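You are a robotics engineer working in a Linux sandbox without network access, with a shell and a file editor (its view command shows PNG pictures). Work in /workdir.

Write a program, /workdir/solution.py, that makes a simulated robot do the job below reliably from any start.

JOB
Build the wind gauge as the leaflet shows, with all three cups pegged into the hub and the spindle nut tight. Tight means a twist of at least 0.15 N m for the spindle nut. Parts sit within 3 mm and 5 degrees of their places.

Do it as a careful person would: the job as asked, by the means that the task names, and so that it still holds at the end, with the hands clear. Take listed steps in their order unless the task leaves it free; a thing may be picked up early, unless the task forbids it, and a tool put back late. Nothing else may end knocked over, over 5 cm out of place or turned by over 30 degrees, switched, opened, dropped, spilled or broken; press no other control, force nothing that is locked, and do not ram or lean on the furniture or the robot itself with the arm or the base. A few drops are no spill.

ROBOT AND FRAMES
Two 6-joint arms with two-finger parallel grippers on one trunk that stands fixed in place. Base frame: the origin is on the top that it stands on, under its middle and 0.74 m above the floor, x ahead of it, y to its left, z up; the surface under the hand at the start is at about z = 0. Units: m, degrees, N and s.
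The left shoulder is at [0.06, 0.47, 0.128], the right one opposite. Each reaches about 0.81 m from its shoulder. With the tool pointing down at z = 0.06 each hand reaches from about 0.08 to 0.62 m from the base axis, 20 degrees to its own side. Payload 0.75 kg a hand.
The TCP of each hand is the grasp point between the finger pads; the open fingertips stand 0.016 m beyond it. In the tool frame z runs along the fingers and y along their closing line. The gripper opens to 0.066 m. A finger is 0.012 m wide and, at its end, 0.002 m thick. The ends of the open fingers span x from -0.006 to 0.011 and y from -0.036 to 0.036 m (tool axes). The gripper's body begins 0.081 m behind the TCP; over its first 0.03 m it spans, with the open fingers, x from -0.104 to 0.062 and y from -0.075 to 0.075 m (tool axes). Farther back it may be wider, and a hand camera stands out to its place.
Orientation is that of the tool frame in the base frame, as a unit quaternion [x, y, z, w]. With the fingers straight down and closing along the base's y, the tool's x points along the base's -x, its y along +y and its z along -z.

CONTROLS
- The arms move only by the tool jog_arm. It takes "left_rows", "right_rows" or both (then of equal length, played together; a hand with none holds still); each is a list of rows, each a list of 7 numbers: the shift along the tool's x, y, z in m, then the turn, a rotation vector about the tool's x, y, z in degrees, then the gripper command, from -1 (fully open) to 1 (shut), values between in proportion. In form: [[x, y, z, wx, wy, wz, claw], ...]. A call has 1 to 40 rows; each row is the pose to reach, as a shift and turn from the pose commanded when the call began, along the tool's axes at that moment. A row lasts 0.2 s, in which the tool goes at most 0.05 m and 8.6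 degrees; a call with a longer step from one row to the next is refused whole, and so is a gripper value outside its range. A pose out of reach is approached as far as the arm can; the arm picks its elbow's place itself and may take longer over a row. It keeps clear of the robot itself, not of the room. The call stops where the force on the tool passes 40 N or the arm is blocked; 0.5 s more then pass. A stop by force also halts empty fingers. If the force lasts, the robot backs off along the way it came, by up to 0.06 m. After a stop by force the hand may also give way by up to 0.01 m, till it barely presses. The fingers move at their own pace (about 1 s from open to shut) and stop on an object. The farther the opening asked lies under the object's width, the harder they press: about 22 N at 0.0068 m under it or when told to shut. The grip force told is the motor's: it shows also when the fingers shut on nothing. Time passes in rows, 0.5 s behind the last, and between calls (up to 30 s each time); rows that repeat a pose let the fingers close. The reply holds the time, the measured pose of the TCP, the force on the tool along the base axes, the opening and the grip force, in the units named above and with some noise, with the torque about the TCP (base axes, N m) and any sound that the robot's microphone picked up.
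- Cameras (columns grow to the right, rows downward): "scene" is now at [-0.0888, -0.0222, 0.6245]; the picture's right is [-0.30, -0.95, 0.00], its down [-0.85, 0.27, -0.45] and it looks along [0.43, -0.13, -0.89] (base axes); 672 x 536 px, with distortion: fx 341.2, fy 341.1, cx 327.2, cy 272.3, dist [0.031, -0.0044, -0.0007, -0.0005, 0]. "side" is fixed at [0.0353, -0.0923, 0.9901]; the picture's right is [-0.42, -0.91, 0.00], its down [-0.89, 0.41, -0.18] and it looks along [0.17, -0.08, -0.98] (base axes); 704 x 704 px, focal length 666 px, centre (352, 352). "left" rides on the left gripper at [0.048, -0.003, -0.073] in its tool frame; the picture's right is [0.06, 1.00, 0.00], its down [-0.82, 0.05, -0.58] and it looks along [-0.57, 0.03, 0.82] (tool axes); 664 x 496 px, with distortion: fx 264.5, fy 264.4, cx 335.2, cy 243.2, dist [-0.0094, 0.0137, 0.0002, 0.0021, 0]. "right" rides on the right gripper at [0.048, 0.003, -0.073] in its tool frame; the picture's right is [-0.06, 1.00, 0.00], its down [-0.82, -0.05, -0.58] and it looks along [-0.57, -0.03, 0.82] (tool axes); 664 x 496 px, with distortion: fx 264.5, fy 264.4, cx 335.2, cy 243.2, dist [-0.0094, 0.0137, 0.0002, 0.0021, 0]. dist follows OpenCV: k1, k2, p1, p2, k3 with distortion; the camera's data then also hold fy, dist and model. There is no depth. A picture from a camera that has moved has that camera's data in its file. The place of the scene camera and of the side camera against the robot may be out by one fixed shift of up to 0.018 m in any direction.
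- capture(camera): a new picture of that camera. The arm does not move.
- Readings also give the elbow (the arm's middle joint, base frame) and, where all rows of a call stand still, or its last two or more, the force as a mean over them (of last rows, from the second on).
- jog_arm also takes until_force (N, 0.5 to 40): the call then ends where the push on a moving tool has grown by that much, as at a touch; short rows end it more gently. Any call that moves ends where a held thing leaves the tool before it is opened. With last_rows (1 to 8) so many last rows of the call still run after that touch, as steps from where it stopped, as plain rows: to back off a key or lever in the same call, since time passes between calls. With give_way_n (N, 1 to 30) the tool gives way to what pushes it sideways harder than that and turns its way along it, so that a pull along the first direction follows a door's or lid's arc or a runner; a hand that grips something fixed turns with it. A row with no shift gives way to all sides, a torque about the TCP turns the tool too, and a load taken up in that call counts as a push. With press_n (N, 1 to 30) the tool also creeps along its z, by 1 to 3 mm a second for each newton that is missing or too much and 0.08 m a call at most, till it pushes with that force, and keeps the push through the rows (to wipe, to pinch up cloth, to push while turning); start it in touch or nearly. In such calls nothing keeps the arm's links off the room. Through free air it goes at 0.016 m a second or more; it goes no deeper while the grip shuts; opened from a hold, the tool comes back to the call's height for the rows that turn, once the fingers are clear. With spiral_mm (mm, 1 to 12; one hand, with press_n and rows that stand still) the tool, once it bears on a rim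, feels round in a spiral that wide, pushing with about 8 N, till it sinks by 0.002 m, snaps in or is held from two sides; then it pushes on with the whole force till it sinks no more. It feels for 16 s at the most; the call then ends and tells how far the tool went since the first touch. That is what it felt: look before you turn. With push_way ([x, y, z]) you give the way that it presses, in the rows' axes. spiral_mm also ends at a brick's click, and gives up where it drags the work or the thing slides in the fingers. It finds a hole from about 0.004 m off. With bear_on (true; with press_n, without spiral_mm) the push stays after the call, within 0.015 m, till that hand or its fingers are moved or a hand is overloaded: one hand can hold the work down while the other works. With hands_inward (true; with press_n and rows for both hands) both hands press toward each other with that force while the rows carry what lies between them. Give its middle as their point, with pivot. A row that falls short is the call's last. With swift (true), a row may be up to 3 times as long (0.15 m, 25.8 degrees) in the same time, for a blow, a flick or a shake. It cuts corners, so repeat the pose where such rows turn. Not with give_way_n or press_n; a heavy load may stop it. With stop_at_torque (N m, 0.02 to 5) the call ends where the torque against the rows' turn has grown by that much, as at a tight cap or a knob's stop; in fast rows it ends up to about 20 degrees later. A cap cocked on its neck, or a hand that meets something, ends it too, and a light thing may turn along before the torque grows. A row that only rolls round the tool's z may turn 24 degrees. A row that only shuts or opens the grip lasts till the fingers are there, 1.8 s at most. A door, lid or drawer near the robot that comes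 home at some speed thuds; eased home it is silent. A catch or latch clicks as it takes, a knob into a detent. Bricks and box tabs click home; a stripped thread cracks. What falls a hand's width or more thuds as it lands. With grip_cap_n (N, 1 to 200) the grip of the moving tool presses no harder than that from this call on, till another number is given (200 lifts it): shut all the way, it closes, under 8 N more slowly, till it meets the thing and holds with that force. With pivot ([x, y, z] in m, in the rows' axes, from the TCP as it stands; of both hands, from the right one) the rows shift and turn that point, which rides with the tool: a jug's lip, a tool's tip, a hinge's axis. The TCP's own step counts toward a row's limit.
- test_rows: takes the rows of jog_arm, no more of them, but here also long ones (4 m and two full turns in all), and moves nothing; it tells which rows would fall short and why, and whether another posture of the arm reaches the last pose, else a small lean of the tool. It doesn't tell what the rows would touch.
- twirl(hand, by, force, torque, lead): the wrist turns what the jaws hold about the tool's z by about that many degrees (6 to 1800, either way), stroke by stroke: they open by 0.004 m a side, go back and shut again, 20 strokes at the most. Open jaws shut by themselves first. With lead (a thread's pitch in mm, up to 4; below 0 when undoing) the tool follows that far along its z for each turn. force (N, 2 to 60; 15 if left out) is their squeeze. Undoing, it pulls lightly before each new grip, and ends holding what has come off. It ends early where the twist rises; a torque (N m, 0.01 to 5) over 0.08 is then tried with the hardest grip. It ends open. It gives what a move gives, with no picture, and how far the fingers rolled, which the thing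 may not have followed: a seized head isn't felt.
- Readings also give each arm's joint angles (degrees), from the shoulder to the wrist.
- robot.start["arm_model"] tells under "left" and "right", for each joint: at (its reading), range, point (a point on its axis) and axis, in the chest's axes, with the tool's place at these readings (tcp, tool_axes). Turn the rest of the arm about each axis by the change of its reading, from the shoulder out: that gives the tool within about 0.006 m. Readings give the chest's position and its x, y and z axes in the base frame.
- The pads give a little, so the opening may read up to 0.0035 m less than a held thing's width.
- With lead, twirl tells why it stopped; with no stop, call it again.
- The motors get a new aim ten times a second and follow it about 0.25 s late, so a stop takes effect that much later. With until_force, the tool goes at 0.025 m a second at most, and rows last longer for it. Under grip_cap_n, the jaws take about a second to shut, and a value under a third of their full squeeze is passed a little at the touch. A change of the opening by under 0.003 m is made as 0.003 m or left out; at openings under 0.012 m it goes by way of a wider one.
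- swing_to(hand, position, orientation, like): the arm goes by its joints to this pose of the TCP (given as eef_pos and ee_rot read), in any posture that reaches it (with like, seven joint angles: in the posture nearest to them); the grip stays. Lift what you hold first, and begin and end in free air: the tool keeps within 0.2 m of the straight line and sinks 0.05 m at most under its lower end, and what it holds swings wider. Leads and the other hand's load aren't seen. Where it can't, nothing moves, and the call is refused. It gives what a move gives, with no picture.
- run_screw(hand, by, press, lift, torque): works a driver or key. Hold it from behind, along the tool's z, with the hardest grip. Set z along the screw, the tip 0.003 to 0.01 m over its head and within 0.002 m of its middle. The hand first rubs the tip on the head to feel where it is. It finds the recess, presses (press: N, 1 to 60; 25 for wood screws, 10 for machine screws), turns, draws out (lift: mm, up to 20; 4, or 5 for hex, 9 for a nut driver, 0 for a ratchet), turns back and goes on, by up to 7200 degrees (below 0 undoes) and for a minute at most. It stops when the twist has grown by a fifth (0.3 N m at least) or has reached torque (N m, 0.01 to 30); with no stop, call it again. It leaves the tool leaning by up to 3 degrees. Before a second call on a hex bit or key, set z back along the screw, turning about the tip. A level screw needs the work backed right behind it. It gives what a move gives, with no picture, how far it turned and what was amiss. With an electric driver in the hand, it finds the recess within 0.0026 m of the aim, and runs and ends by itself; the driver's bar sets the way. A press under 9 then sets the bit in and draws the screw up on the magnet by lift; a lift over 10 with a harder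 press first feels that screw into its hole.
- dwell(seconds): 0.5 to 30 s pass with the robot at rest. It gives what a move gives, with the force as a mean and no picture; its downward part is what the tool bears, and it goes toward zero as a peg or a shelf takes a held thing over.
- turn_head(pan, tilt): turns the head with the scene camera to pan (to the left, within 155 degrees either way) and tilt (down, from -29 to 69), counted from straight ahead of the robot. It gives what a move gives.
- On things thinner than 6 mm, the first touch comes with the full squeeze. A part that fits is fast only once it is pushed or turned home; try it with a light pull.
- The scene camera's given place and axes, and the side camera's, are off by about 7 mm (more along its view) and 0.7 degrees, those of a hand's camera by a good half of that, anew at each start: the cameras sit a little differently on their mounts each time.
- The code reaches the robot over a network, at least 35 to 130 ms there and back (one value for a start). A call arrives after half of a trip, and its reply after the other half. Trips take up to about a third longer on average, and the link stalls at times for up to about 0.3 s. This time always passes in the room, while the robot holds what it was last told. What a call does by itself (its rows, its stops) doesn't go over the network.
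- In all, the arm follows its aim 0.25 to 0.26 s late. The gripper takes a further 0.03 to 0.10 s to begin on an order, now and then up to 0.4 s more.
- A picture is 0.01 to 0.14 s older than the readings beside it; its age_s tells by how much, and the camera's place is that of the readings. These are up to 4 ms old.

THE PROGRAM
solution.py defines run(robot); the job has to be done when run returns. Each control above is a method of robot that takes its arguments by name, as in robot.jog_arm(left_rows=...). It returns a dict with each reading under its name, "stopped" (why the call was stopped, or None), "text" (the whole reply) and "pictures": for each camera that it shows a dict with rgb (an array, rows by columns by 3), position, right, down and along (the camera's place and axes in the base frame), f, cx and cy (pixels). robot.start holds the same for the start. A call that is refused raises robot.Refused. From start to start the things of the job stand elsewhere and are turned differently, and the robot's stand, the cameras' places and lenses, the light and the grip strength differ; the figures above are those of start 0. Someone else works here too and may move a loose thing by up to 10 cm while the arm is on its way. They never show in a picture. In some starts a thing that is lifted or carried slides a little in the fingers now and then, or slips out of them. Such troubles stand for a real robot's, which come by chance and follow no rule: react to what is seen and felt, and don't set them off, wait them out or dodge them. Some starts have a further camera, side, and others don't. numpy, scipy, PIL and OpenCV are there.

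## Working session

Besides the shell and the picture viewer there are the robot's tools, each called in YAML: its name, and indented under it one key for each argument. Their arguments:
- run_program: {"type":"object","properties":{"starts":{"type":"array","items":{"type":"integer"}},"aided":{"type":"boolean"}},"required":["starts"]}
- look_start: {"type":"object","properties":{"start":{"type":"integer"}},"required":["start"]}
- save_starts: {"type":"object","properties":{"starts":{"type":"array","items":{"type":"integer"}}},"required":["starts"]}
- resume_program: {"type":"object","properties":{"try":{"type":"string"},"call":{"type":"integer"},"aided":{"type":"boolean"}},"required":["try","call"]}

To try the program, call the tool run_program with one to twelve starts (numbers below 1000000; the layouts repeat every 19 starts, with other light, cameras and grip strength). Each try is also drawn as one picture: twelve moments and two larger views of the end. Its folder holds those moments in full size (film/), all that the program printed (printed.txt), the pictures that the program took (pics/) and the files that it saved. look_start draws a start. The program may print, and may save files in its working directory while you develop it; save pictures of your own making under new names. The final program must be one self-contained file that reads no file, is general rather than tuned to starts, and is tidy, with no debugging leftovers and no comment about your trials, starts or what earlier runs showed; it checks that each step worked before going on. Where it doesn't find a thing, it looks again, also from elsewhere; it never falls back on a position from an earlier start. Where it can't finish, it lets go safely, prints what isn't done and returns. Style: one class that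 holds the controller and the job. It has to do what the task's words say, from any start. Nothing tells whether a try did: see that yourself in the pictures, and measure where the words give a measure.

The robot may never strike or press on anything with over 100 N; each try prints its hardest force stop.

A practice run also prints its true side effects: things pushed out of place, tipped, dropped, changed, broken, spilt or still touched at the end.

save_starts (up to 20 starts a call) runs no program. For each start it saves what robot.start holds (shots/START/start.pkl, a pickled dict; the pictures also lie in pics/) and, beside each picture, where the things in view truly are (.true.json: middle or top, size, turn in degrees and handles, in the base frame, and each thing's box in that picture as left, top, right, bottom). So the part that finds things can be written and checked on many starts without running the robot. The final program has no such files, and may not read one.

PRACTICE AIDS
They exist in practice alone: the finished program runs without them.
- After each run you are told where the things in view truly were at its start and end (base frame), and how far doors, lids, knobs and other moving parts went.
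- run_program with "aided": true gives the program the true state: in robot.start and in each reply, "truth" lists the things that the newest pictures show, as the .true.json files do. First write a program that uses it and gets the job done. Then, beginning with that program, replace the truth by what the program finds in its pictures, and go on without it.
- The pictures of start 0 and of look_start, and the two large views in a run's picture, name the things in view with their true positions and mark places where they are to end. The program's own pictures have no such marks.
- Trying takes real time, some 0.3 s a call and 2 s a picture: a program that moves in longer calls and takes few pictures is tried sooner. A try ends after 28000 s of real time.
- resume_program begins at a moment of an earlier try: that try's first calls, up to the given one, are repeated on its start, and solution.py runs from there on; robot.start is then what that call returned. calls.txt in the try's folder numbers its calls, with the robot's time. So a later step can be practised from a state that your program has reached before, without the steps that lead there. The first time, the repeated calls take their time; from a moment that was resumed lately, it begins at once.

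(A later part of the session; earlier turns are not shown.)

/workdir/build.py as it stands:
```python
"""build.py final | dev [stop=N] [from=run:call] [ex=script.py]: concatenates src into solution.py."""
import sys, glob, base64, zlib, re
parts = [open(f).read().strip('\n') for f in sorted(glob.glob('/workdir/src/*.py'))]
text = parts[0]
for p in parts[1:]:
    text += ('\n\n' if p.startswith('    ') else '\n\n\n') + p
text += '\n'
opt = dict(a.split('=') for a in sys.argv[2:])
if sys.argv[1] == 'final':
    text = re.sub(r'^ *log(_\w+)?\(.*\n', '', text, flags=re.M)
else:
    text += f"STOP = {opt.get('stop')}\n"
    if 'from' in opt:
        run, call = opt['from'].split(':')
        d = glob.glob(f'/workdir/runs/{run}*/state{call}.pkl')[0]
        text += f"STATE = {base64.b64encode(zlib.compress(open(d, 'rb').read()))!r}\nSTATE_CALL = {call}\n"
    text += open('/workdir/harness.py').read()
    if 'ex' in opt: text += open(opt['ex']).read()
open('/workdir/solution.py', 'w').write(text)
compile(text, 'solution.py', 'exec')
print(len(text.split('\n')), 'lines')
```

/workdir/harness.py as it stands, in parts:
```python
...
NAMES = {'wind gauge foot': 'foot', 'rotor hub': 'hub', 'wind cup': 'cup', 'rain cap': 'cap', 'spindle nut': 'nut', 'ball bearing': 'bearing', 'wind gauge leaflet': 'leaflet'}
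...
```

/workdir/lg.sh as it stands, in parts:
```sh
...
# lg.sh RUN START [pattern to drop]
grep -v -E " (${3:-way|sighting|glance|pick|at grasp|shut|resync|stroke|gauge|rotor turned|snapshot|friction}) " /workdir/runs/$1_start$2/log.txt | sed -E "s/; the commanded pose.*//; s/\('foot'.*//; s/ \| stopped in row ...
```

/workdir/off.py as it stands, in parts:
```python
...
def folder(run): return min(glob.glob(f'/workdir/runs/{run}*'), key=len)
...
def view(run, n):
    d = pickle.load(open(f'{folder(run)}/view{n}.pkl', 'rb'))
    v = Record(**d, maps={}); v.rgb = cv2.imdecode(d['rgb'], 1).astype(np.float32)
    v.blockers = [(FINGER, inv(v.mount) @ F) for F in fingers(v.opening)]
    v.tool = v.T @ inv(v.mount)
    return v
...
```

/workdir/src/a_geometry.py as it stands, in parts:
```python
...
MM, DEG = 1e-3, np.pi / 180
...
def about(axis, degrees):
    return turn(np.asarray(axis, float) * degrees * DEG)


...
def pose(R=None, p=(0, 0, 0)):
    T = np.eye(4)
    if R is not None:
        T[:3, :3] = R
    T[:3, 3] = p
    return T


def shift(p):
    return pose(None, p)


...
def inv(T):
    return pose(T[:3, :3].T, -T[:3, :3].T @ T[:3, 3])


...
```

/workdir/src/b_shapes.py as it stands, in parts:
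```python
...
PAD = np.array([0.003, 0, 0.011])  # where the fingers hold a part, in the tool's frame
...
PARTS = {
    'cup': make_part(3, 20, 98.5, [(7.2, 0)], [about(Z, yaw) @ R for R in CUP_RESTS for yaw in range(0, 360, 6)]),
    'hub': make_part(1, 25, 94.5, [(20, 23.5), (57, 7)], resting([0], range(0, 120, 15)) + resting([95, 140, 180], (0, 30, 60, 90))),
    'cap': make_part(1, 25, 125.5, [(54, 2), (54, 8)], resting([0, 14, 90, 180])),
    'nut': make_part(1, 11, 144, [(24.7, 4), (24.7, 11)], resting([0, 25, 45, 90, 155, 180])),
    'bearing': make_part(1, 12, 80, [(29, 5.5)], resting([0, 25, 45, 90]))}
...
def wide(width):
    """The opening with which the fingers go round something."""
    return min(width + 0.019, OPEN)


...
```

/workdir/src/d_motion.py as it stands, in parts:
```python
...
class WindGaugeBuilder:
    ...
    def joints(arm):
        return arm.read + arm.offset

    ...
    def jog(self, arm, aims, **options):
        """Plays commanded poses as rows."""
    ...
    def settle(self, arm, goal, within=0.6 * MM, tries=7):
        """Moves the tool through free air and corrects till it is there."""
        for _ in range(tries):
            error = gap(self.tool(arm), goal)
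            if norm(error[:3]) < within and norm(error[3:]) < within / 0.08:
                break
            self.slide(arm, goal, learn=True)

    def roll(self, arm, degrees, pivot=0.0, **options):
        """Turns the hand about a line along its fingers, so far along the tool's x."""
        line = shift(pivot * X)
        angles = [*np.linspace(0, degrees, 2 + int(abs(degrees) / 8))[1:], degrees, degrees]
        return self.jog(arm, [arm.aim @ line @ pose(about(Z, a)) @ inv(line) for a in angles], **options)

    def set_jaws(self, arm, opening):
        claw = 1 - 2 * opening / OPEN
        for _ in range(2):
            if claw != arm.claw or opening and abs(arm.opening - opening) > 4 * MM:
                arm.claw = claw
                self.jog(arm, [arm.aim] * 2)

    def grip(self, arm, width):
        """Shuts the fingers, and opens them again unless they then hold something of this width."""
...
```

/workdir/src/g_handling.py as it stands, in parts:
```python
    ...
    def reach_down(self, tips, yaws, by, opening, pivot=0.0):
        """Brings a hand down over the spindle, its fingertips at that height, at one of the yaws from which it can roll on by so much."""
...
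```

```bash
cd /workdir && grep -B12 -A6 "did not get hold" runs/031_start35/log.txt | grep -v " way " | cut -c1-150; for s in 35 24 20 21 22 23 25 26 34 30 33; do echo $s $(grep -c " stroke " runs/031_start$s/log.txt) $(grep " twist " runs/031_start$s/log.txt | sed -E 's/.*\] \[/[/') $(grep -h "friction" runs/031_start$s/log.txt | cut -d' ' -f3-); done; grep -h FORCE runs/031*/log.txt | head
```

```text
348 resync left [ 0.   0.9 -0.5  0.6 -0.3 -0.3] [ -36.4   36.6   99.    69.1  -69.4 -130.5] [ -36.4   27.    97.5   73.4  -65.8 -142. ]
356 rotor turned 0 1.18
356 gauge  share 0.92 [-0.6  0.7 -0.6] [-0.1  0.1  1.4]
356 gauge  share 0.83 [-0.7 -0.4  0.1] [-0.2  0.1  1. ]
356 confirm cup at [398.7 -53.  115.6] tilt 4 share 0.84 [0.65 0.65] [-0.5 -0.7 -0.6  2.5  3.7 -0.6]
356 snapshot [cup cap nut] clock 571.50 cpu 94.23
363 gauge  share 0.85 [0.3 0.3 0.3] [-0.1  0.1 -0.3]
371 shut 9.60
372 SETBACK the fingers did not get hold
381 rotor turned 21 1.31
381 gauge  share 0.83 [ 0.7 -0.9 -0.9] [0.2 0.1 0.6]
381 gauge  share 0.85 [ 0.   0.7 -0.8] [ 0.6  0.3 -0.1]
381 plan cup left 1.51 2.24 [-54.6  17.6  90.4   9.3  83.1  35.9] [-0.2  0.  -1. ]
35 8 [-0.00 -0.00 0.16 0.12 0.19 0.21 0.21 0.23 0.27] [0.11 0.09 0.14 0.13 0.13 0.12]
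24 8 [0.21 0.16 0.24 0.28] [0.15 0.12 0.16 0.09 0.12 0.12]
20 8 [0.16 0.17 0.17 0.19 0.27] [0.14 0.14 0.12 0.13 0.13 0.11]
21 8 [0.16 0.19 0.24 0.25] [0.10 0.08 0.13 0.06 0.12 0.10]
22 8 [0.15 0.17 0.22 0.23] [0.12 0.11 0.10 0.09 0.10 0.10]
23 8 [0.18 0.22 0.20 0.16 0.11 0.09 0.10 0.17 0.22 0.34] [0.15 0.13 0.14 0.15 0.17 0.10]
25 8 [0.11 0.23 0.24] [0.12 0.11 0.10 0.12 0.13 0.11]
26 8 [0.18 0.24 0.27] [0.08 0.11 0.14 0.14 0.07 0.06]
34 8 [0.24 0.24] [0.15 0.09 0.11 0.10 0.13 0.12]
30 8 [0.26 0.27] [0.13 0.13 0.11 0.16 0.14 0.12]
33 8 [0.10 0.17 0.19 0.07 0.19 0.28] [0.07 0.07 0.08 0.13 0.10 0.09]
295 FORCE jog_arm right [14.90 23.40 2.60]
```

```bash
cd /workdir && for s in 0 5 9 10 11 12 13 14 17 18; do echo $s $(ls runs/027_start$s/state* | sed -E 's/.*state([0-9]+).*/\1/' | sort -n | tail -1) $(grep " twist " runs/027_start$s/log.txt | sed -E "s/^[0-9]+ twist \[[^]]*\] //; s/\('foot'.*\], / foot /; s/\('nut'.*\], / nut /") "| stroke" $(grep " stroke " runs/027_start$s/log.txt | tail -1 | sed -E "s/.*measured one//; s/\('foot'.*//; s/\('nut'.*\], / nut /"); done
cat > ex/torque.py <<'E'

def yaws(b):
    tr = b.robot.r.capture(camera='scene')['truth']; b.robot.n += 1
    return {NAMES[t['name']]: t['yaw'] for t in tr if NAMES.get(t['name']) in ('nut', 'foot', 'hub')}
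def experiment(b):
    width = PARTS['nut'].width; opening = wide(width)
    arm, T = b.reach_down(0.142, range(0, 360, 5), 90, opening, PAD[0])
    print('before', yaws(b))
    for torque in (0.12, 0.15, 0.18, 0.21, 0.24, 0.27, 0.30):
        b.settle(arm, T @ pose(about(Z, -6)), 0.6 * MM); b.roll(arm, 3); b.roll(arm, 3); free = arm.twist
        b.grip(arm, width); q0 = b.joints(arm)[5]
        line = shift(PAD[0] * X)
        r = b.jog(arm, [arm.aim @ line @ pose(about(Z, a)) @ inv(line) for a in np.arange(1, 40) * 0.7], stop_at_torque=torque)
        print(torque, (r['stopped'] or 'no stop')[:18], 'rolled %.1f' % ((b.joints(arm)[5] - q0) / DEG), 'twist', arm.twist, free, yaws(b))
        b.set_jaws(arm, opening)
E
python3 build.py dev from=027_start13:628 ex=ex/torque.py
```

```text
0 632 [0.12 0.17 0.20 0.21 0.23 0.24] nut -118.0, 0) foot -90.0, 0) | stroke -0.26 nut -109.0, 0)
5 812 [0.18 0.28] nut 48.0, 0) foot -90.0, 0) | stroke -0.27 nut 49.0, 0)
9 781 [0.12 0.05 0.10 0.17 0.16 0.18 0.20 0.23 0.26] nut 87.0, 0) foot -90.0, 0) | stroke -0.21 nut 97.0, 0)
10 607 [0.17 0.21 0.24] nut 101.0, 0) foot -90.0, 0) | stroke -0.18 nut 103.0, 0)
11 589 [0.27 0.26] nut -104.0, 0) foot -90.0, 0) | stroke -0.32 nut -100.0, 0)
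12 709 [0.18 0.21 0.24] nut -141.0, 0) foot -91.0, 0) | stroke -0.34 nut -138.0, 0)
13 628 [0.10 0.11 0.17 0.24 0.24] nut 113.0, 0) foot -90.0, 0) | stroke -0.28 nut 120.0, 0)
14 698 [0.12 0.16 0.18 0.15 0.18 0.18 0.26 0.23] nut -3.0, 0) foot -90.0, 0) | stroke -0.25 nut 7.0, 0)
17 615 [0.17 0.24 0.15 0.13 0.05 0.12 0.21 0.27] nut -44.0, 0) foot -90.0, 0) | stroke -0.34 nut -38.0, 0)
18 613 [0.16 0.22 0.23] nut -92.0, 0) foot -90.0, 0) | stroke -0.30 nut -88.0, 0)
1686 lines
```

resume_program:
  try: "027_start13"
  call: 628
  aided: true

```text
start 13: the program ran to its end; ended at 1222 s after 83 calls; force stops 0; side effects: none; picture: runs/032_start13/film.png
truly, at the start (base frame, m): ball bearing middle [0.32, -0.165, 0.007], turned -135.0 degrees; rotor hub middle [0.329, -0.283, 0.024], turned -92.0 degrees; wind cup middle [0.185, 0.07, 0.009], turned 38.0 degrees; wind cup middle [0.331, 0.171, 0.033], turned -94.0 degrees; wind cup middle [0.413, 0.091, 0.012], turned -137.0 degrees; rain cap middle [0.212, -0.038, 0.006], turned 91.0 degrees; spindle nut middle [0.478, -0.315, 0.015], turned -77.0 degrees; wind gauge foot middle [0.337, -0.05, 0.076], turned -90.0 degrees; wind gauge cup board middle [0.33, 0.177, 0.015], turned -94.0 degrees; wind gauge leaflet middle [0.608, -0.043, 0.133], turned -89.0 degrees; wind gauge hub board middle [0.334, -0.293, 0.012], turned -92.0 degrees
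truly, at the end (base frame, m): ball bearing middle [0.337, -0.051, 0.087], turned -140.0 degrees; rotor hub middle [0.338, -0.051, 0.11], turned -45.0 degrees; wind cup middle [0.274, -0.059, 0.119], turned -165.0 degrees; wind cup middle [0.359, -0.178, 0.009], turned 161.0 degrees; wind cup middle [0.363, 0.008, 0.118], turned 75.0 degrees; rain cap middle [0.338, -0.051, 0.131], turned -33.0 degrees; spindle nut middle [0.338, -0.051, 0.145], turned 109.0 degrees; wind gauge foot middle [0.338, -0.051, 0.076], turned -92.0 degrees; wind gauge leaflet middle [0.608, -0.043, 0.133], turned -89.0 degrees; wind gauge cup board middle [0.329, 0.176, 0.015], turned -94.0 degrees; wind gauge hub board middle [0.334, -0.293, 0.012], turned -92.0 degrees
before {'hub': -43.0, 'nut': 115.0, 'foot': -90.0}
0.12 stopped in row 12  rolled 6.5 twist -0.12 0.11 {'hub': -43.0, 'nut': 111.0, 'foot': -90.0}
0.15 stopped in row 4 ( rolled 0.6 twist -0.07 0.14 {'hub': -43.0, 'nut': 111.0, 'foot': -90.0}
0.18 stopped in row 3 ( rolled 0.9 twist -0.14 0.12 {'hub': -43.0, 'nut': 111.0, 'foot': -90.0}
0.21 stopped in row 3 ( rolled 0.4 twist -0.08 0.13 {'hub': -43.0, 'nut': 110.0, 'foot': -90.0}
0.24 no stop rolled 26.4 twist 0.5 0.11 {'hub': -43.0, 'nut': 110.0, 'foot': -90.0}
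0.27 no stop rolled 26.8 twist 0.44 0.15 {'hub': -45.0, 'nut': 109.0, 'foot': -91.0}
0.3 stopped in row 3 ( rolled 0.8 twist 0.02 0.13 {'hub': -45.0, 'nut': 109.0, 'foot': -92.0}
```

View /workdir/runs/032_start13/film.png

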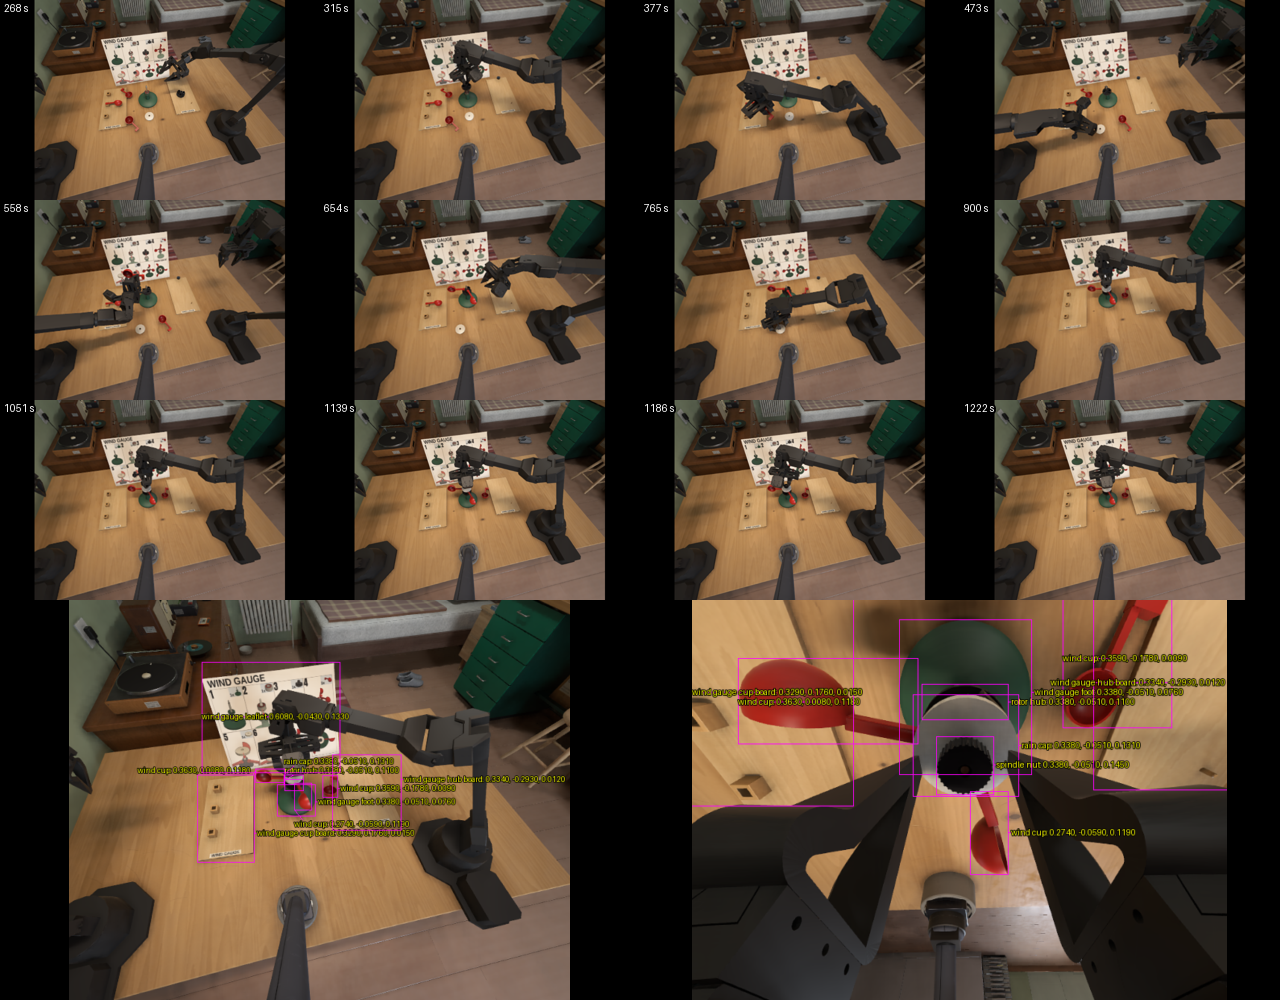

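```bash
cd /workdir && cut -c1-170 runs/032_start13/log.txt | head -40; ls runs/032_start13/pics | tail -20 | tr '\n' ' '; python3 - <<'E'
from off import *
for run in ('027_start13','032_start13'):
  for n in sorted(int(re.findall(r'view(\d+)',f)[0]) for f in glob.glob(folder(run)+'/view*.pkl'))[-3:]:
    print(run,n,[(t['centre'],t['yaw']) for t in view(run,n).truth if 'wind cup'==t['name']])
E
```

```text
628 way 2 2.00 [21.9 25.  70. ]
631 gauge  share 0.85 [0.4 1.1 0.5] [-0.2  0.1  0.8]
646 shut 24.60
647 TEXT jog_arm stopped in row 12 (right hand): the torque grew by the amount asked; the commanded pose is now the measured one
653 shut 24.40
654 TEXT jog_arm stopped in row 4 (right hand): the torque grew by the amount asked; the commanded pose is now the measured one
664 shut 24.40
665 TEXT jog_arm stopped in row 3 (right hand): the torque grew by the amount asked; the commanded pose is now the measured one
677 shut 24.40
678 TEXT jog_arm stopped in row 3 (right hand): the torque grew by the amount asked; the commanded pose is now the measured one
687 shut 24.40
697 shut 24.40
708 shut 24.40
709 TEXT jog_arm stopped in row 3 (right hand): the torque grew by the amount asked; the commanded pose is now the measured one
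686_right.json 686_right.png 689_right.json 689_right.png 696_scene.json 696_scene.png 706_scene.json 706_scene.png 713_scene.json 713_scene.png 724_scene.json 724_scene.png 737_scene.json 737_scene.png 747_scene.json 747_scene.png 757_scene.json 757_scene.png 768_scene.json 768_scene.png 027_start13 530 [([0.274, -0.061, 0.119], -162.0), ([0.379, -0.1, 0.119], -42.0), ([0.36, 0.01, 0.118], 78.0)]
027_start13 625 [([0.274, -0.061, 0.119], -162.0), ([0.379, -0.1, 0.119], -42.0), ([0.36, 0.01, 0.118], 78.0)]
027_start13 628 [([0.274, -0.061, 0.119], -162.0), ([0.379, -0.1, 0.119], -42.0), ([0.36, 0.01, 0.118], 78.0)]
032_start13 631 [([0.273, -0.06, 0.119], -163.0), ([0.359, -0.178, 0.009], 161.0), ([0.361, 0.01, 0.118], 77.0)]
```

```bash
cd /workdir && ls && ls runs 2>/dev/null | tail -20; wc -l src/*
```

```text
ba.py
build.py
cal026_1.pkl
cal026_15.pkl
cal026_2.pkl
cal026_3.pkl
cal026_4.pkl
cal026_6.pkl
cal026_7.pkl
cal026_8.pkl
camerr.pkl
crop.py
dev.py
e1.py
e2.py
e3.py
e4.py
e5.py
e6.py
e7.py
e8.py
ed.py
ex
fingerfit.pkl
fitfinger.py
fitfinger_model.py
fitparts.py
geo.py
harness.py
kin.py
layouts.py
lg.sh
mont.py
mount.pkl
off.py
old
p0.pkl
p1.pkl
p2.pkl
parts.py
pics
r39.sh
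runs
shots
sight_a.pkl
sight_b.pkl
sight_c.pkl
solution.py
src
start0
t1.py
t10.py
t11.py
t12.py
t2.py
t20.py
t21.py
t22.py
t23.py
t24.py
t25.py
t26.py
t27.py
t28.py
t3.py
t30.py
t31.py
t32.py
t33.py
t34.py
t35.py
t36.py
t37.py
t38.py
t39.py
t4.py
t40.py
t41.py
t42.py
t43.py
t44.py
t45.py
t46.py
t47.py
t48.py
t49.py
t5.py
t50.py
t51.py
t52.py
t6.py
t7.py
t8.py
t9.py
v
vis.py
027_start17
027_start18
027_start5
027_start9
028_start13
029_start17
030_start13
031_start20
031_start21
031_start22
031_start23
031_start24
031_start25
031_start26
031_start27
031_start30
031_start33
031_start34
031_start35
032_start13
  177 src/a_geometry.py
  165 src/b_shapes.py
  191 src/c_vision.py
  253 src/d_motion.py
  262 src/e_seeing.py
   84 src/f_planning.py
  318 src/g_handling.py
  108 src/h_job.py
 1558 total
```

```bash
cd /workdir && cat src/a_geometry.py src/b_shapes.py
```

```text
"""Builds the wind gauge: bearing, hub, three cups, rain cap and nut on the foot's spindle.

The hand cameras first calibrate both arms against the foot. Every part is then found by fitting its
outline to pictures: on the table, again in the fingers, and once more where it has been put.
"""
from contextlib import suppress
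from functools import cache
from types import SimpleNamespace as Record

import cv2
import numpy as np
from scipy.optimize import least_squares
from scipy.spatial import ConvexHull
from scipy.spatial.transform import Rotation

# ---------------------------------------------------------------- poses and arm kinematics

X, Y, Z = np.eye(3)
MM, DEG = 1e-3, np.pi / 180
SIDE = {'left': -1, 'right': 1}
SHOULDER = {hand: np.array([0.06, -0.47 * side, 0.128]) for hand, side in SIDE.items()}
UPPER_ARM, FOREARM, HAND = np.array([0.0595, 0, 0.3]), 0.3, 0.1997
AXES = (Z, Y, Y, Z, Y, Z)
LIMITS = DEG * np.array([[-172, 172], [-100, 68], [4, 174], [-172, 172], [-102, 123], [-172, 172]])
MASSES = ((1, (0.02, 0, 0.2), 0.8), (2, (0, 0, 0.11), 0.32), (3, (0, 0, 0.25), 0.41),
          (4, (0, 0, 0.04), 0.12), (5, (-0.01, 0, 0.09), 0.55))
GIVE = DEG * np.array([0.4, 0.17, 0.17, 2.5, 0.4, 3.0])  # of each joint, per N m
FRICTION = DEG * np.array([0.24, 0.55, 0.43, 0.1, 0.14, 0.3])  # the lead that a joint needs to move


def unit(v):
    v = np.asarray(v, float)
    return v / np.maximum(np.linalg.norm(v, axis=-1, keepdims=True), 1e-12)


def norm(v):
    return np.linalg.norm(v, axis=-1)


def turn(vector):
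    return cv2.Rodrigues(np.asarray(vector, float))[0]


def about(axis, degrees):
    return turn(np.asarray(axis, float) * degrees * DEG)


def rotvec(R):
    return Rotation.from_matrix(R[:3, :3]).as_rotvec()


def pose(R=None, p=(0, 0, 0)):
    T = np.eye(4)
    if R is not None:
        T[:3, :3] = R
    T[:3, 3] = p
    return T


def shift(p):
    return pose(None, p)


def nudge(x):
    """The pose for a shift and a rotation vector."""
    return pose(turn(x[3:6]), x[:3])


def inv(T):
    return pose(T[:3, :3].T, -T[:3, :3].T @ T[:3, 3])


def apply(T, P):
    return np.asarray(P, float) @ T[:3, :3].T + T[:3, 3]


def gap(A, B):
    """The shift and turn from pose A to pose B, in base axes."""
    return np.r_[B[:3, 3] - A[:3, 3], rotvec(B[:3, :3] @ A[:3, :3].T)]


def moved(T, x):
    return pose(turn(x[3:6]) @ T[:3, :3], T[:3, 3] + x[:3])


def angle(a, b):
    return np.degrees(np.arccos(np.clip(unit(a) @ unit(b), -1, 1)))


def heading(v):
    return np.degrees(np.arctan2(v[1], v[0]))


def tilt(T):
    return angle(T[:3, 2], Z)


def stood_up(T, pivot):
    """A pose turned upright about one of its points by the shortest way."""
    R = about(unit(np.cross(T[:3, 2], Z) + 1e-9 * X), tilt(T)) @ T[:3, :3]
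    return pose(R, apply(T, pivot) - R @ pivot)


def grid(*axes):
    return np.stack(np.meshgrid(*axes), -1).reshape(-1, len(axes)).astype(float)


def span(reach, step):
    return np.arange(-round(reach / step), round(reach / step) + 1) * step


def short_of(wanted, value):
    return np.maximum(wanted - value, 0)


def down(yaw=0, lean=0):
    """A tool that points down; its camera is on the side away from yaw, and lean tips the fingers toward yaw."""
    return about(Z, yaw) @ about(Y, -lean) @ np.diag([-1., 1, -1])


def links(base, q):
    """The frame after each of the six joints of an arm with its shoulder at base, and the tool's."""
    frames, T = [], np.eye(4)
    for axis, a, step in zip(AXES, q, (base, 0 * Z, UPPER_ARM, 0 * Z, FOREARM * Z, 0 * Z)):
        T = T @ pose(turn(axis * a), step)
        frames.append(T)
    return frames + [T @ shift(HAND * Z)]


def tool_at(base, q):
    return links(base, q)[-1]


def jacobian(frames, point):
    axes = np.array([T[:3, :3] @ axis for T, axis in zip(frames, AXES)])
    return np.vstack([np.cross(axes, [point - T[:3, 3] for T in frames[:6]]).T, axes.T])


def postures(base, T):
    """All joint angles, elbow up, that put the tool at T."""
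    wrist = T[:3, 3] - HAND * T[:3, 2] - base
    a, d = norm(UPPER_ARM), norm(wrist)
    if not 0.1 < d < a + FOREARM - 0.002:
        return []
    bend = np.arccos((d * d - a * a - FOREARM ** 2) / (2 * a * FOREARM))
    crook = np.arctan2(UPPER_ARM[0], UPPER_ARM[2])
    q0 = np.arctan2(wrist[1], wrist[0])
    q1 = np.arctan2(norm(wrist[:2]), wrist[2]) - np.arctan2(FOREARM * np.sin(bend), a + FOREARM * np.cos(bend)) - crook
    q2 = bend + crook
    W = (turn(Z * q0) @ turn(Y * (q1 + q2))).T @ T[:3, :3]
    both = [np.array([q0, q1, q2, np.arctan2(s * W[1, 2], s * W[0, 2]), s * np.arccos(np.clip(W[2, 2], -1, 1)),
                      np.arctan2(s * W[2, 1], -s * W[2, 0])]) for s in (1, -1)]
    return [q for q in both if np.all(q > LIMITS[:, 0]) and np.all(q < LIMITS[:, 1])]


def posture_near(base, T, q):
    return min(postures(base, T), key=lambda p: np.abs(p - q).sum(), default=None)


def strain(q):
    """A cost for a posture that is near a joint's end, stretched out or twisted."""
    margins = np.r_[np.minimum(q - LIMITS[:, 0], LIMITS[:, 1] - q), abs(q[4]) - 12 * DEG, q[2] - 25 * DEG] / DEG
    return np.sum(short_of(15, margins) ** 2) / 40 + abs(q[3]) / np.pi


def sag(q):
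    """How far each joint's command has to lead for it to bear the arm's weight."""
    frames = links(np.zeros(3), q)
    torque = np.zeros(6)
    for last, centre, mass in MASSES:
        torque[:last + 1] += 9.81 * mass * jacobian(frames, apply(frames[last], centre))[2, :last + 1]
    return GIVE * torque


def mirror(hand):
    """The signs between an arm's readings and the joint angles used here."""
    return np.array([SIDE[hand], 1, 1, SIDE[hand], 1, SIDE[hand]])
# ---------------------------------------------------------------- shapes (given in mm)


def ring(r, z, n=48):
    a = (np.arange(n) + 0.5) * 2 * np.pi / n
    r = r / np.sqrt(np.cos(np.pi / n))
    return np.column_stack([r * np.cos(a), r * np.sin(a), np.full(n, float(z))])


def lathe(*profile, n=48):
    return np.vstack([ring(r, z, n) for r, z in profile])


def box(xs, ys, zs):
    return np.array([[x, y, z] for x in xs for y in ys for z in zs], float)


def make_shape(colour, solids, marks=(), heart=None):
    """solids: (corners, colour) of convex pieces; marks: (loop, normal of its face, colour on its right or '').

    The heart is the middle of its main patch of colour.
    """
    corners, edges, normals, sharp, colours, planes = [], [], [], [], [], []
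    for points, paint in solids:
        first = sum(map(len, corners))
        hull = ConvexHull(points * MM)
        n = hull.equations[:, :3]
        planes.append(np.unique(hull.equations.round(6), axis=0))
        corners.append(points)
        for i, (face, others) in enumerate(zip(hull.simplices, hull.neighbors)):
            for j, k in enumerate(others):
                if paint and k > i and n[i] @ n[k] < 0.99999:
                    edges.append(np.delete(face, j) + first)
                    normals.append((n[i], n[k]))
                    sharp.append(n[i] @ n[k] < 0.8)
                    colours.append(paint)
    for loop, normal, paint in marks:
        first = sum(map(len, corners))
        corners.append(loop)
        for i in range(len(loop)):
            edges.append((first + i, first + (i + 1) % len(loop)))
            normals.append((normal, normal))
            sharp.append(True)
            colours.append(paint)
    V, E = np.vstack(corners) * MM, np.array(edges)
    along = np.vstack([np.linspace(a, b, 2 + int(norm(b - a) / (6 * MM))) for a, b in V[E]])
    cloud = along[np.unique((along / (5 * MM)).round(), axis=0, return_index=True)[1]]
    middle = (V.min(0) + V.max(0)) / 2
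    return Record(colour=colour, V=V, E=E, N=np.array(normals, float), sharp=np.array(sharp), colours=np.array(colours),
                  planes=planes, cloud=cloud, middle=middle, heart=middle if heart is None else np.array(heart) * MM)


def face(inner, outer, inner_z, outer_z, side, colour):
    """The marks round a coloured ring on the upper (1) or lower (-1) side of a part."""
    return [(ring(inner, inner_z, 32)[::side], side * Z, colour), (ring(outer, outer_z)[::-side], side * Z, colour)]


def in_bowl(points):
    return points @ about(X, -90).T + [72.6, 0, 20.9]


THIRDS = [about(Z, a) for a in (0, 120, 240)]
MOUTH = box((11.6, 24.8), (-6.3, 6.3), (20.3,))[[0, 2, 3, 1]]
BOWL = lathe(*[(25 * np.cos(a), -25 * np.sin(a)) for a in np.arange(10) * np.pi / 19.5], n=40)
SEAL_MARKS = face(7.7, 12.6, 13.8, 13.8, 1, 'red') + face(7.7, 12.6, 0, 0, -1, 'red')
SHAPES = {
    'foot': make_shape('green', [(lathe((65, 0), (65, 10.3), (18.6, 19.1), n=72), 'green'),
                                 (lathe((14.6, 19.1), (11.9, 66.3), n=32), 'green'),
                                 (lathe((11.9, 66.3), (19.9, 74.4), (19.9, 82.9)), 'green'),
                                 (lathe((5, 78), (5, 135.7), n=24), 'any'),
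                                 (lathe((2.7, 135.7), (2.7, 151), n=16), 'any')], [(ring(15.4, 82.9), Z, '')]),
    'bearing': make_shape('steel', [(lathe((15, 0), (15, 13.8), n=32), 'steel')], SEAL_MARKS),
    'hub': make_shape('black', [(lathe((28.9, 0), (28.9, 2.8)), 'black'), (lathe((10.4, 2.8), (10.4, 30.3), n=32), 'black')]
                      + [(box((8.4, 26.9), (-9.3, 9.3), (2.8, 20.3)) @ R.T, 'black') for R in THIRDS],
                      [(ring(5.25, 30.3, 24), Z, '')] + [(MOUTH @ R.T, Z, '') for R in THIRDS]),
    'cup': make_shape('red', [(np.vstack([box((-6, 6), (-6, 6), (1.4, 24.7)), box((-4.5, 4.5), (-4.5, 4.5), (0,))]), 'red'),
                              (box((6, 48.6), (-3.8, 3.8), (17.3, 24.5)), 'red'), (in_bowl(BOWL), 'red')],
                      [(in_bowl(ring(22.7, 0, 40)), Y, '')], (72.6, -6, 20.9)),
    'cap': make_shape('white', [(lathe((28, 0), (28, 7.8), (8.2, 11.8)), 'any')],
                      face(5.15, 28, 11.8, 7.8, 1, 'white') + face(5.15, 28, 0, 0, -1, 'white')),
    'nut': make_shape('black', [(lathe((12.6, 4), (12.6, 14), n=32), 'black'), (lathe((7, 0), (7, 4), n=24), 'black')],
                      [(ring(2.7, 14, 16), Z, 'any'), (ring(2.7, 0, 16)[::-1], -Z, 'any')]),
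    'board': make_shape('wood', [(box((-80, 80), (-150, 150), (0, 8)), 'any')]),
    'leaflet': make_shape('white', [(np.vstack([box((0, 193), (-210, 210), (0,)), box((143,), (-210, 210), (265,))]), 'white')]),
}
SHAPES['leaflet'].cloud = MM * np.array([[x, y, z] for y, z in grid(span(210, 15), np.linspace(0, 265, 18))
                                         for x in np.arange(0.54 * z - 5, 193 - 0.18 * z, 20 if abs(y) == 210 else 200)])
SEALS = make_shape('red', [(lathe((15, 0), (15, 13.8), n=32), 'any')], SEAL_MARKS)
CUP_STAND = make_shape('wood', [(box((-9, 9), (-9, 9), (-4, 17)), 'any')])
FINGER = make_shape('black', [
    (np.vstack([[[-1.4, -0.2, 15.7], [8.1, 0.1, 16.6], [-1.4, 1.8, 15.7], [8.1, 1.7, 16.6]],
                box((-23.6, 20.9), (5.9, 28.1), (-45.7,))]), 'black'),
    (box((-5, 26), (7, 31), (-70, -33)), ''), (box((-28, 20), (6, 31), (-90, -43)), '')])
BODY = make_shape('black', [(box((-104, 62), (-75, 75), (-200, -81)), 'black'), (box((25, 72), (-25, 25), (-115, -62)), 'black')])


def fingers(opening):
    """The poses of both fingers in the tool's frame."""
    return [np.diag([1., s, 1, 1]) @ shift(Y * opening / 2) for s in (1, -1)]


def distance(shape, P):
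    """About how far points lie outside a shape."""
    return np.min([(P @ planes[:, :3].T + planes[:, 3]).max(1) for planes in shape.planes], axis=0)


def hits(shape, eye, P, grow=0.0, upto=1.0):
    """Which of the sight lines from the eye to the points pass through the shape."""
    out = np.zeros(len(P), bool)
    for planes in shape.planes:
        rate = (P - eye) @ planes[:, :3].T
        t = (grow - planes[:, :3] @ eye - planes[:, 3]) / np.where(np.abs(rate) < 1e-12, 1e-12, rate)
        out |= np.where(rate < 0, t, 0).max(1, initial=0) < np.where(rate >= 0, t, upto).min(1, initial=upto)
    return out


# ---------------------------------------------------------------- how the parts lie, are held and sit

SPINDLE_TIP, BOARD_TOP, OPEN = 0.151, 0.008, 0.066
PAD = np.array([0.003, 0, 0.011])  # where the fingers hold a part, in the tool's frame
SOCKETS = [pose(R) @ shift([0.0182, 0, 0.004]) for R in THIRDS]
BOWL_UP = about(Y, -14) @ about(X, 90)
CUP_RESTS = (np.eye(3), BOWL_UP, about(X, 90), about(Y, 12) @ about(X, 90), about(X, -90))


def resting(tilts, spins=(0,)):
    """Orientations of a round part at these tilts, toward all sides."""
    return [about(Z, yaw) @ about(Y, lean) @ about(Z, spin) for lean in tilts for spin in spins
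            for yaw in range(0, 360 if lean % 180 else 1, 30)]


def make_part(count, radius, seat, grips, rests):
    """Its radius from above, its height on the gauge, (width, height of the fingertips) held from above and below, and how it may lie."""
    grips = np.array(grips) * MM
    return Record(count=count, radius=radius * MM, seat=seat * MM, grips=grips, width=grips[0, 0], rests=rests)


PARTS = {
    'cup': make_part(3, 20, 98.5, [(7.2, 0)], [about(Z, yaw) @ R for R in CUP_RESTS for yaw in range(0, 360, 6)]),
    'hub': make_part(1, 25, 94.5, [(20, 23.5), (57, 7)], resting([0], range(0, 120, 15)) + resting([95, 140, 180], (0, 30, 60, 90))),
    'cap': make_part(1, 25, 125.5, [(54, 2), (54, 8)], resting([0, 14, 90, 180])),
    'nut': make_part(1, 11, 144, [(24.7, 4), (24.7, 11)], resting([0, 25, 45, 90, 155, 180])),
    'bearing': make_part(1, 12, 80, [(29, 5.5)], resting([0, 25, 45, 90]))}
RIMS = {kind: PARTS['hub'].seat + 0.0203 if kind == 'cup' else SPINDLE_TIP for kind in PARTS}  # where a part begins to go in


def wide(width):
    """The opening with which the fingers go round something."""
    return min(width + 0.019, OPEN)


@cache
def grasps(kind):
    """Poses of the tool in a part's frame, each with the width held and a cost."""
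    found = []
    for (width, tips), side in zip(PARTS[kind].grips, (1, -1)):
        if kind == 'cup':
            ways = [(about(X, face) @ about(Y, lean) @ down(yaw), [0.025, 0, 0.0209], yaw / 60 + (lean / 25) ** 2)
                    for face, yaw, lean in grid([0, -90, 90], [0, 180], np.arange(-56, 60, 10))]
        else:
            ways = [(down(yaw, lean + 90 * (1 - side)), (tips + side * (5 + 2 * abs(np.sin(lean * DEG))) * MM) * Z,
                     (lean / 18) ** 2 if side > 0 else 52 - abs(lean) / 3.5) for yaw, lean in grid(np.arange(0, 360, 15), span(90, 10))]
        found += [Record(T=pose(R, point - R @ PAD), width=width, cost=cost) for R, point, cost in ways]
    clear = lambda g: min(distance(FINGER, apply(inv(g.T @ F), SHAPES[kind].cloud)).min() for F in fingers(g.width + 4 * MM)) > 0.5 * MM
    return sorted(filter(clear, found), key=lambda grasp: grasp.cost)
```

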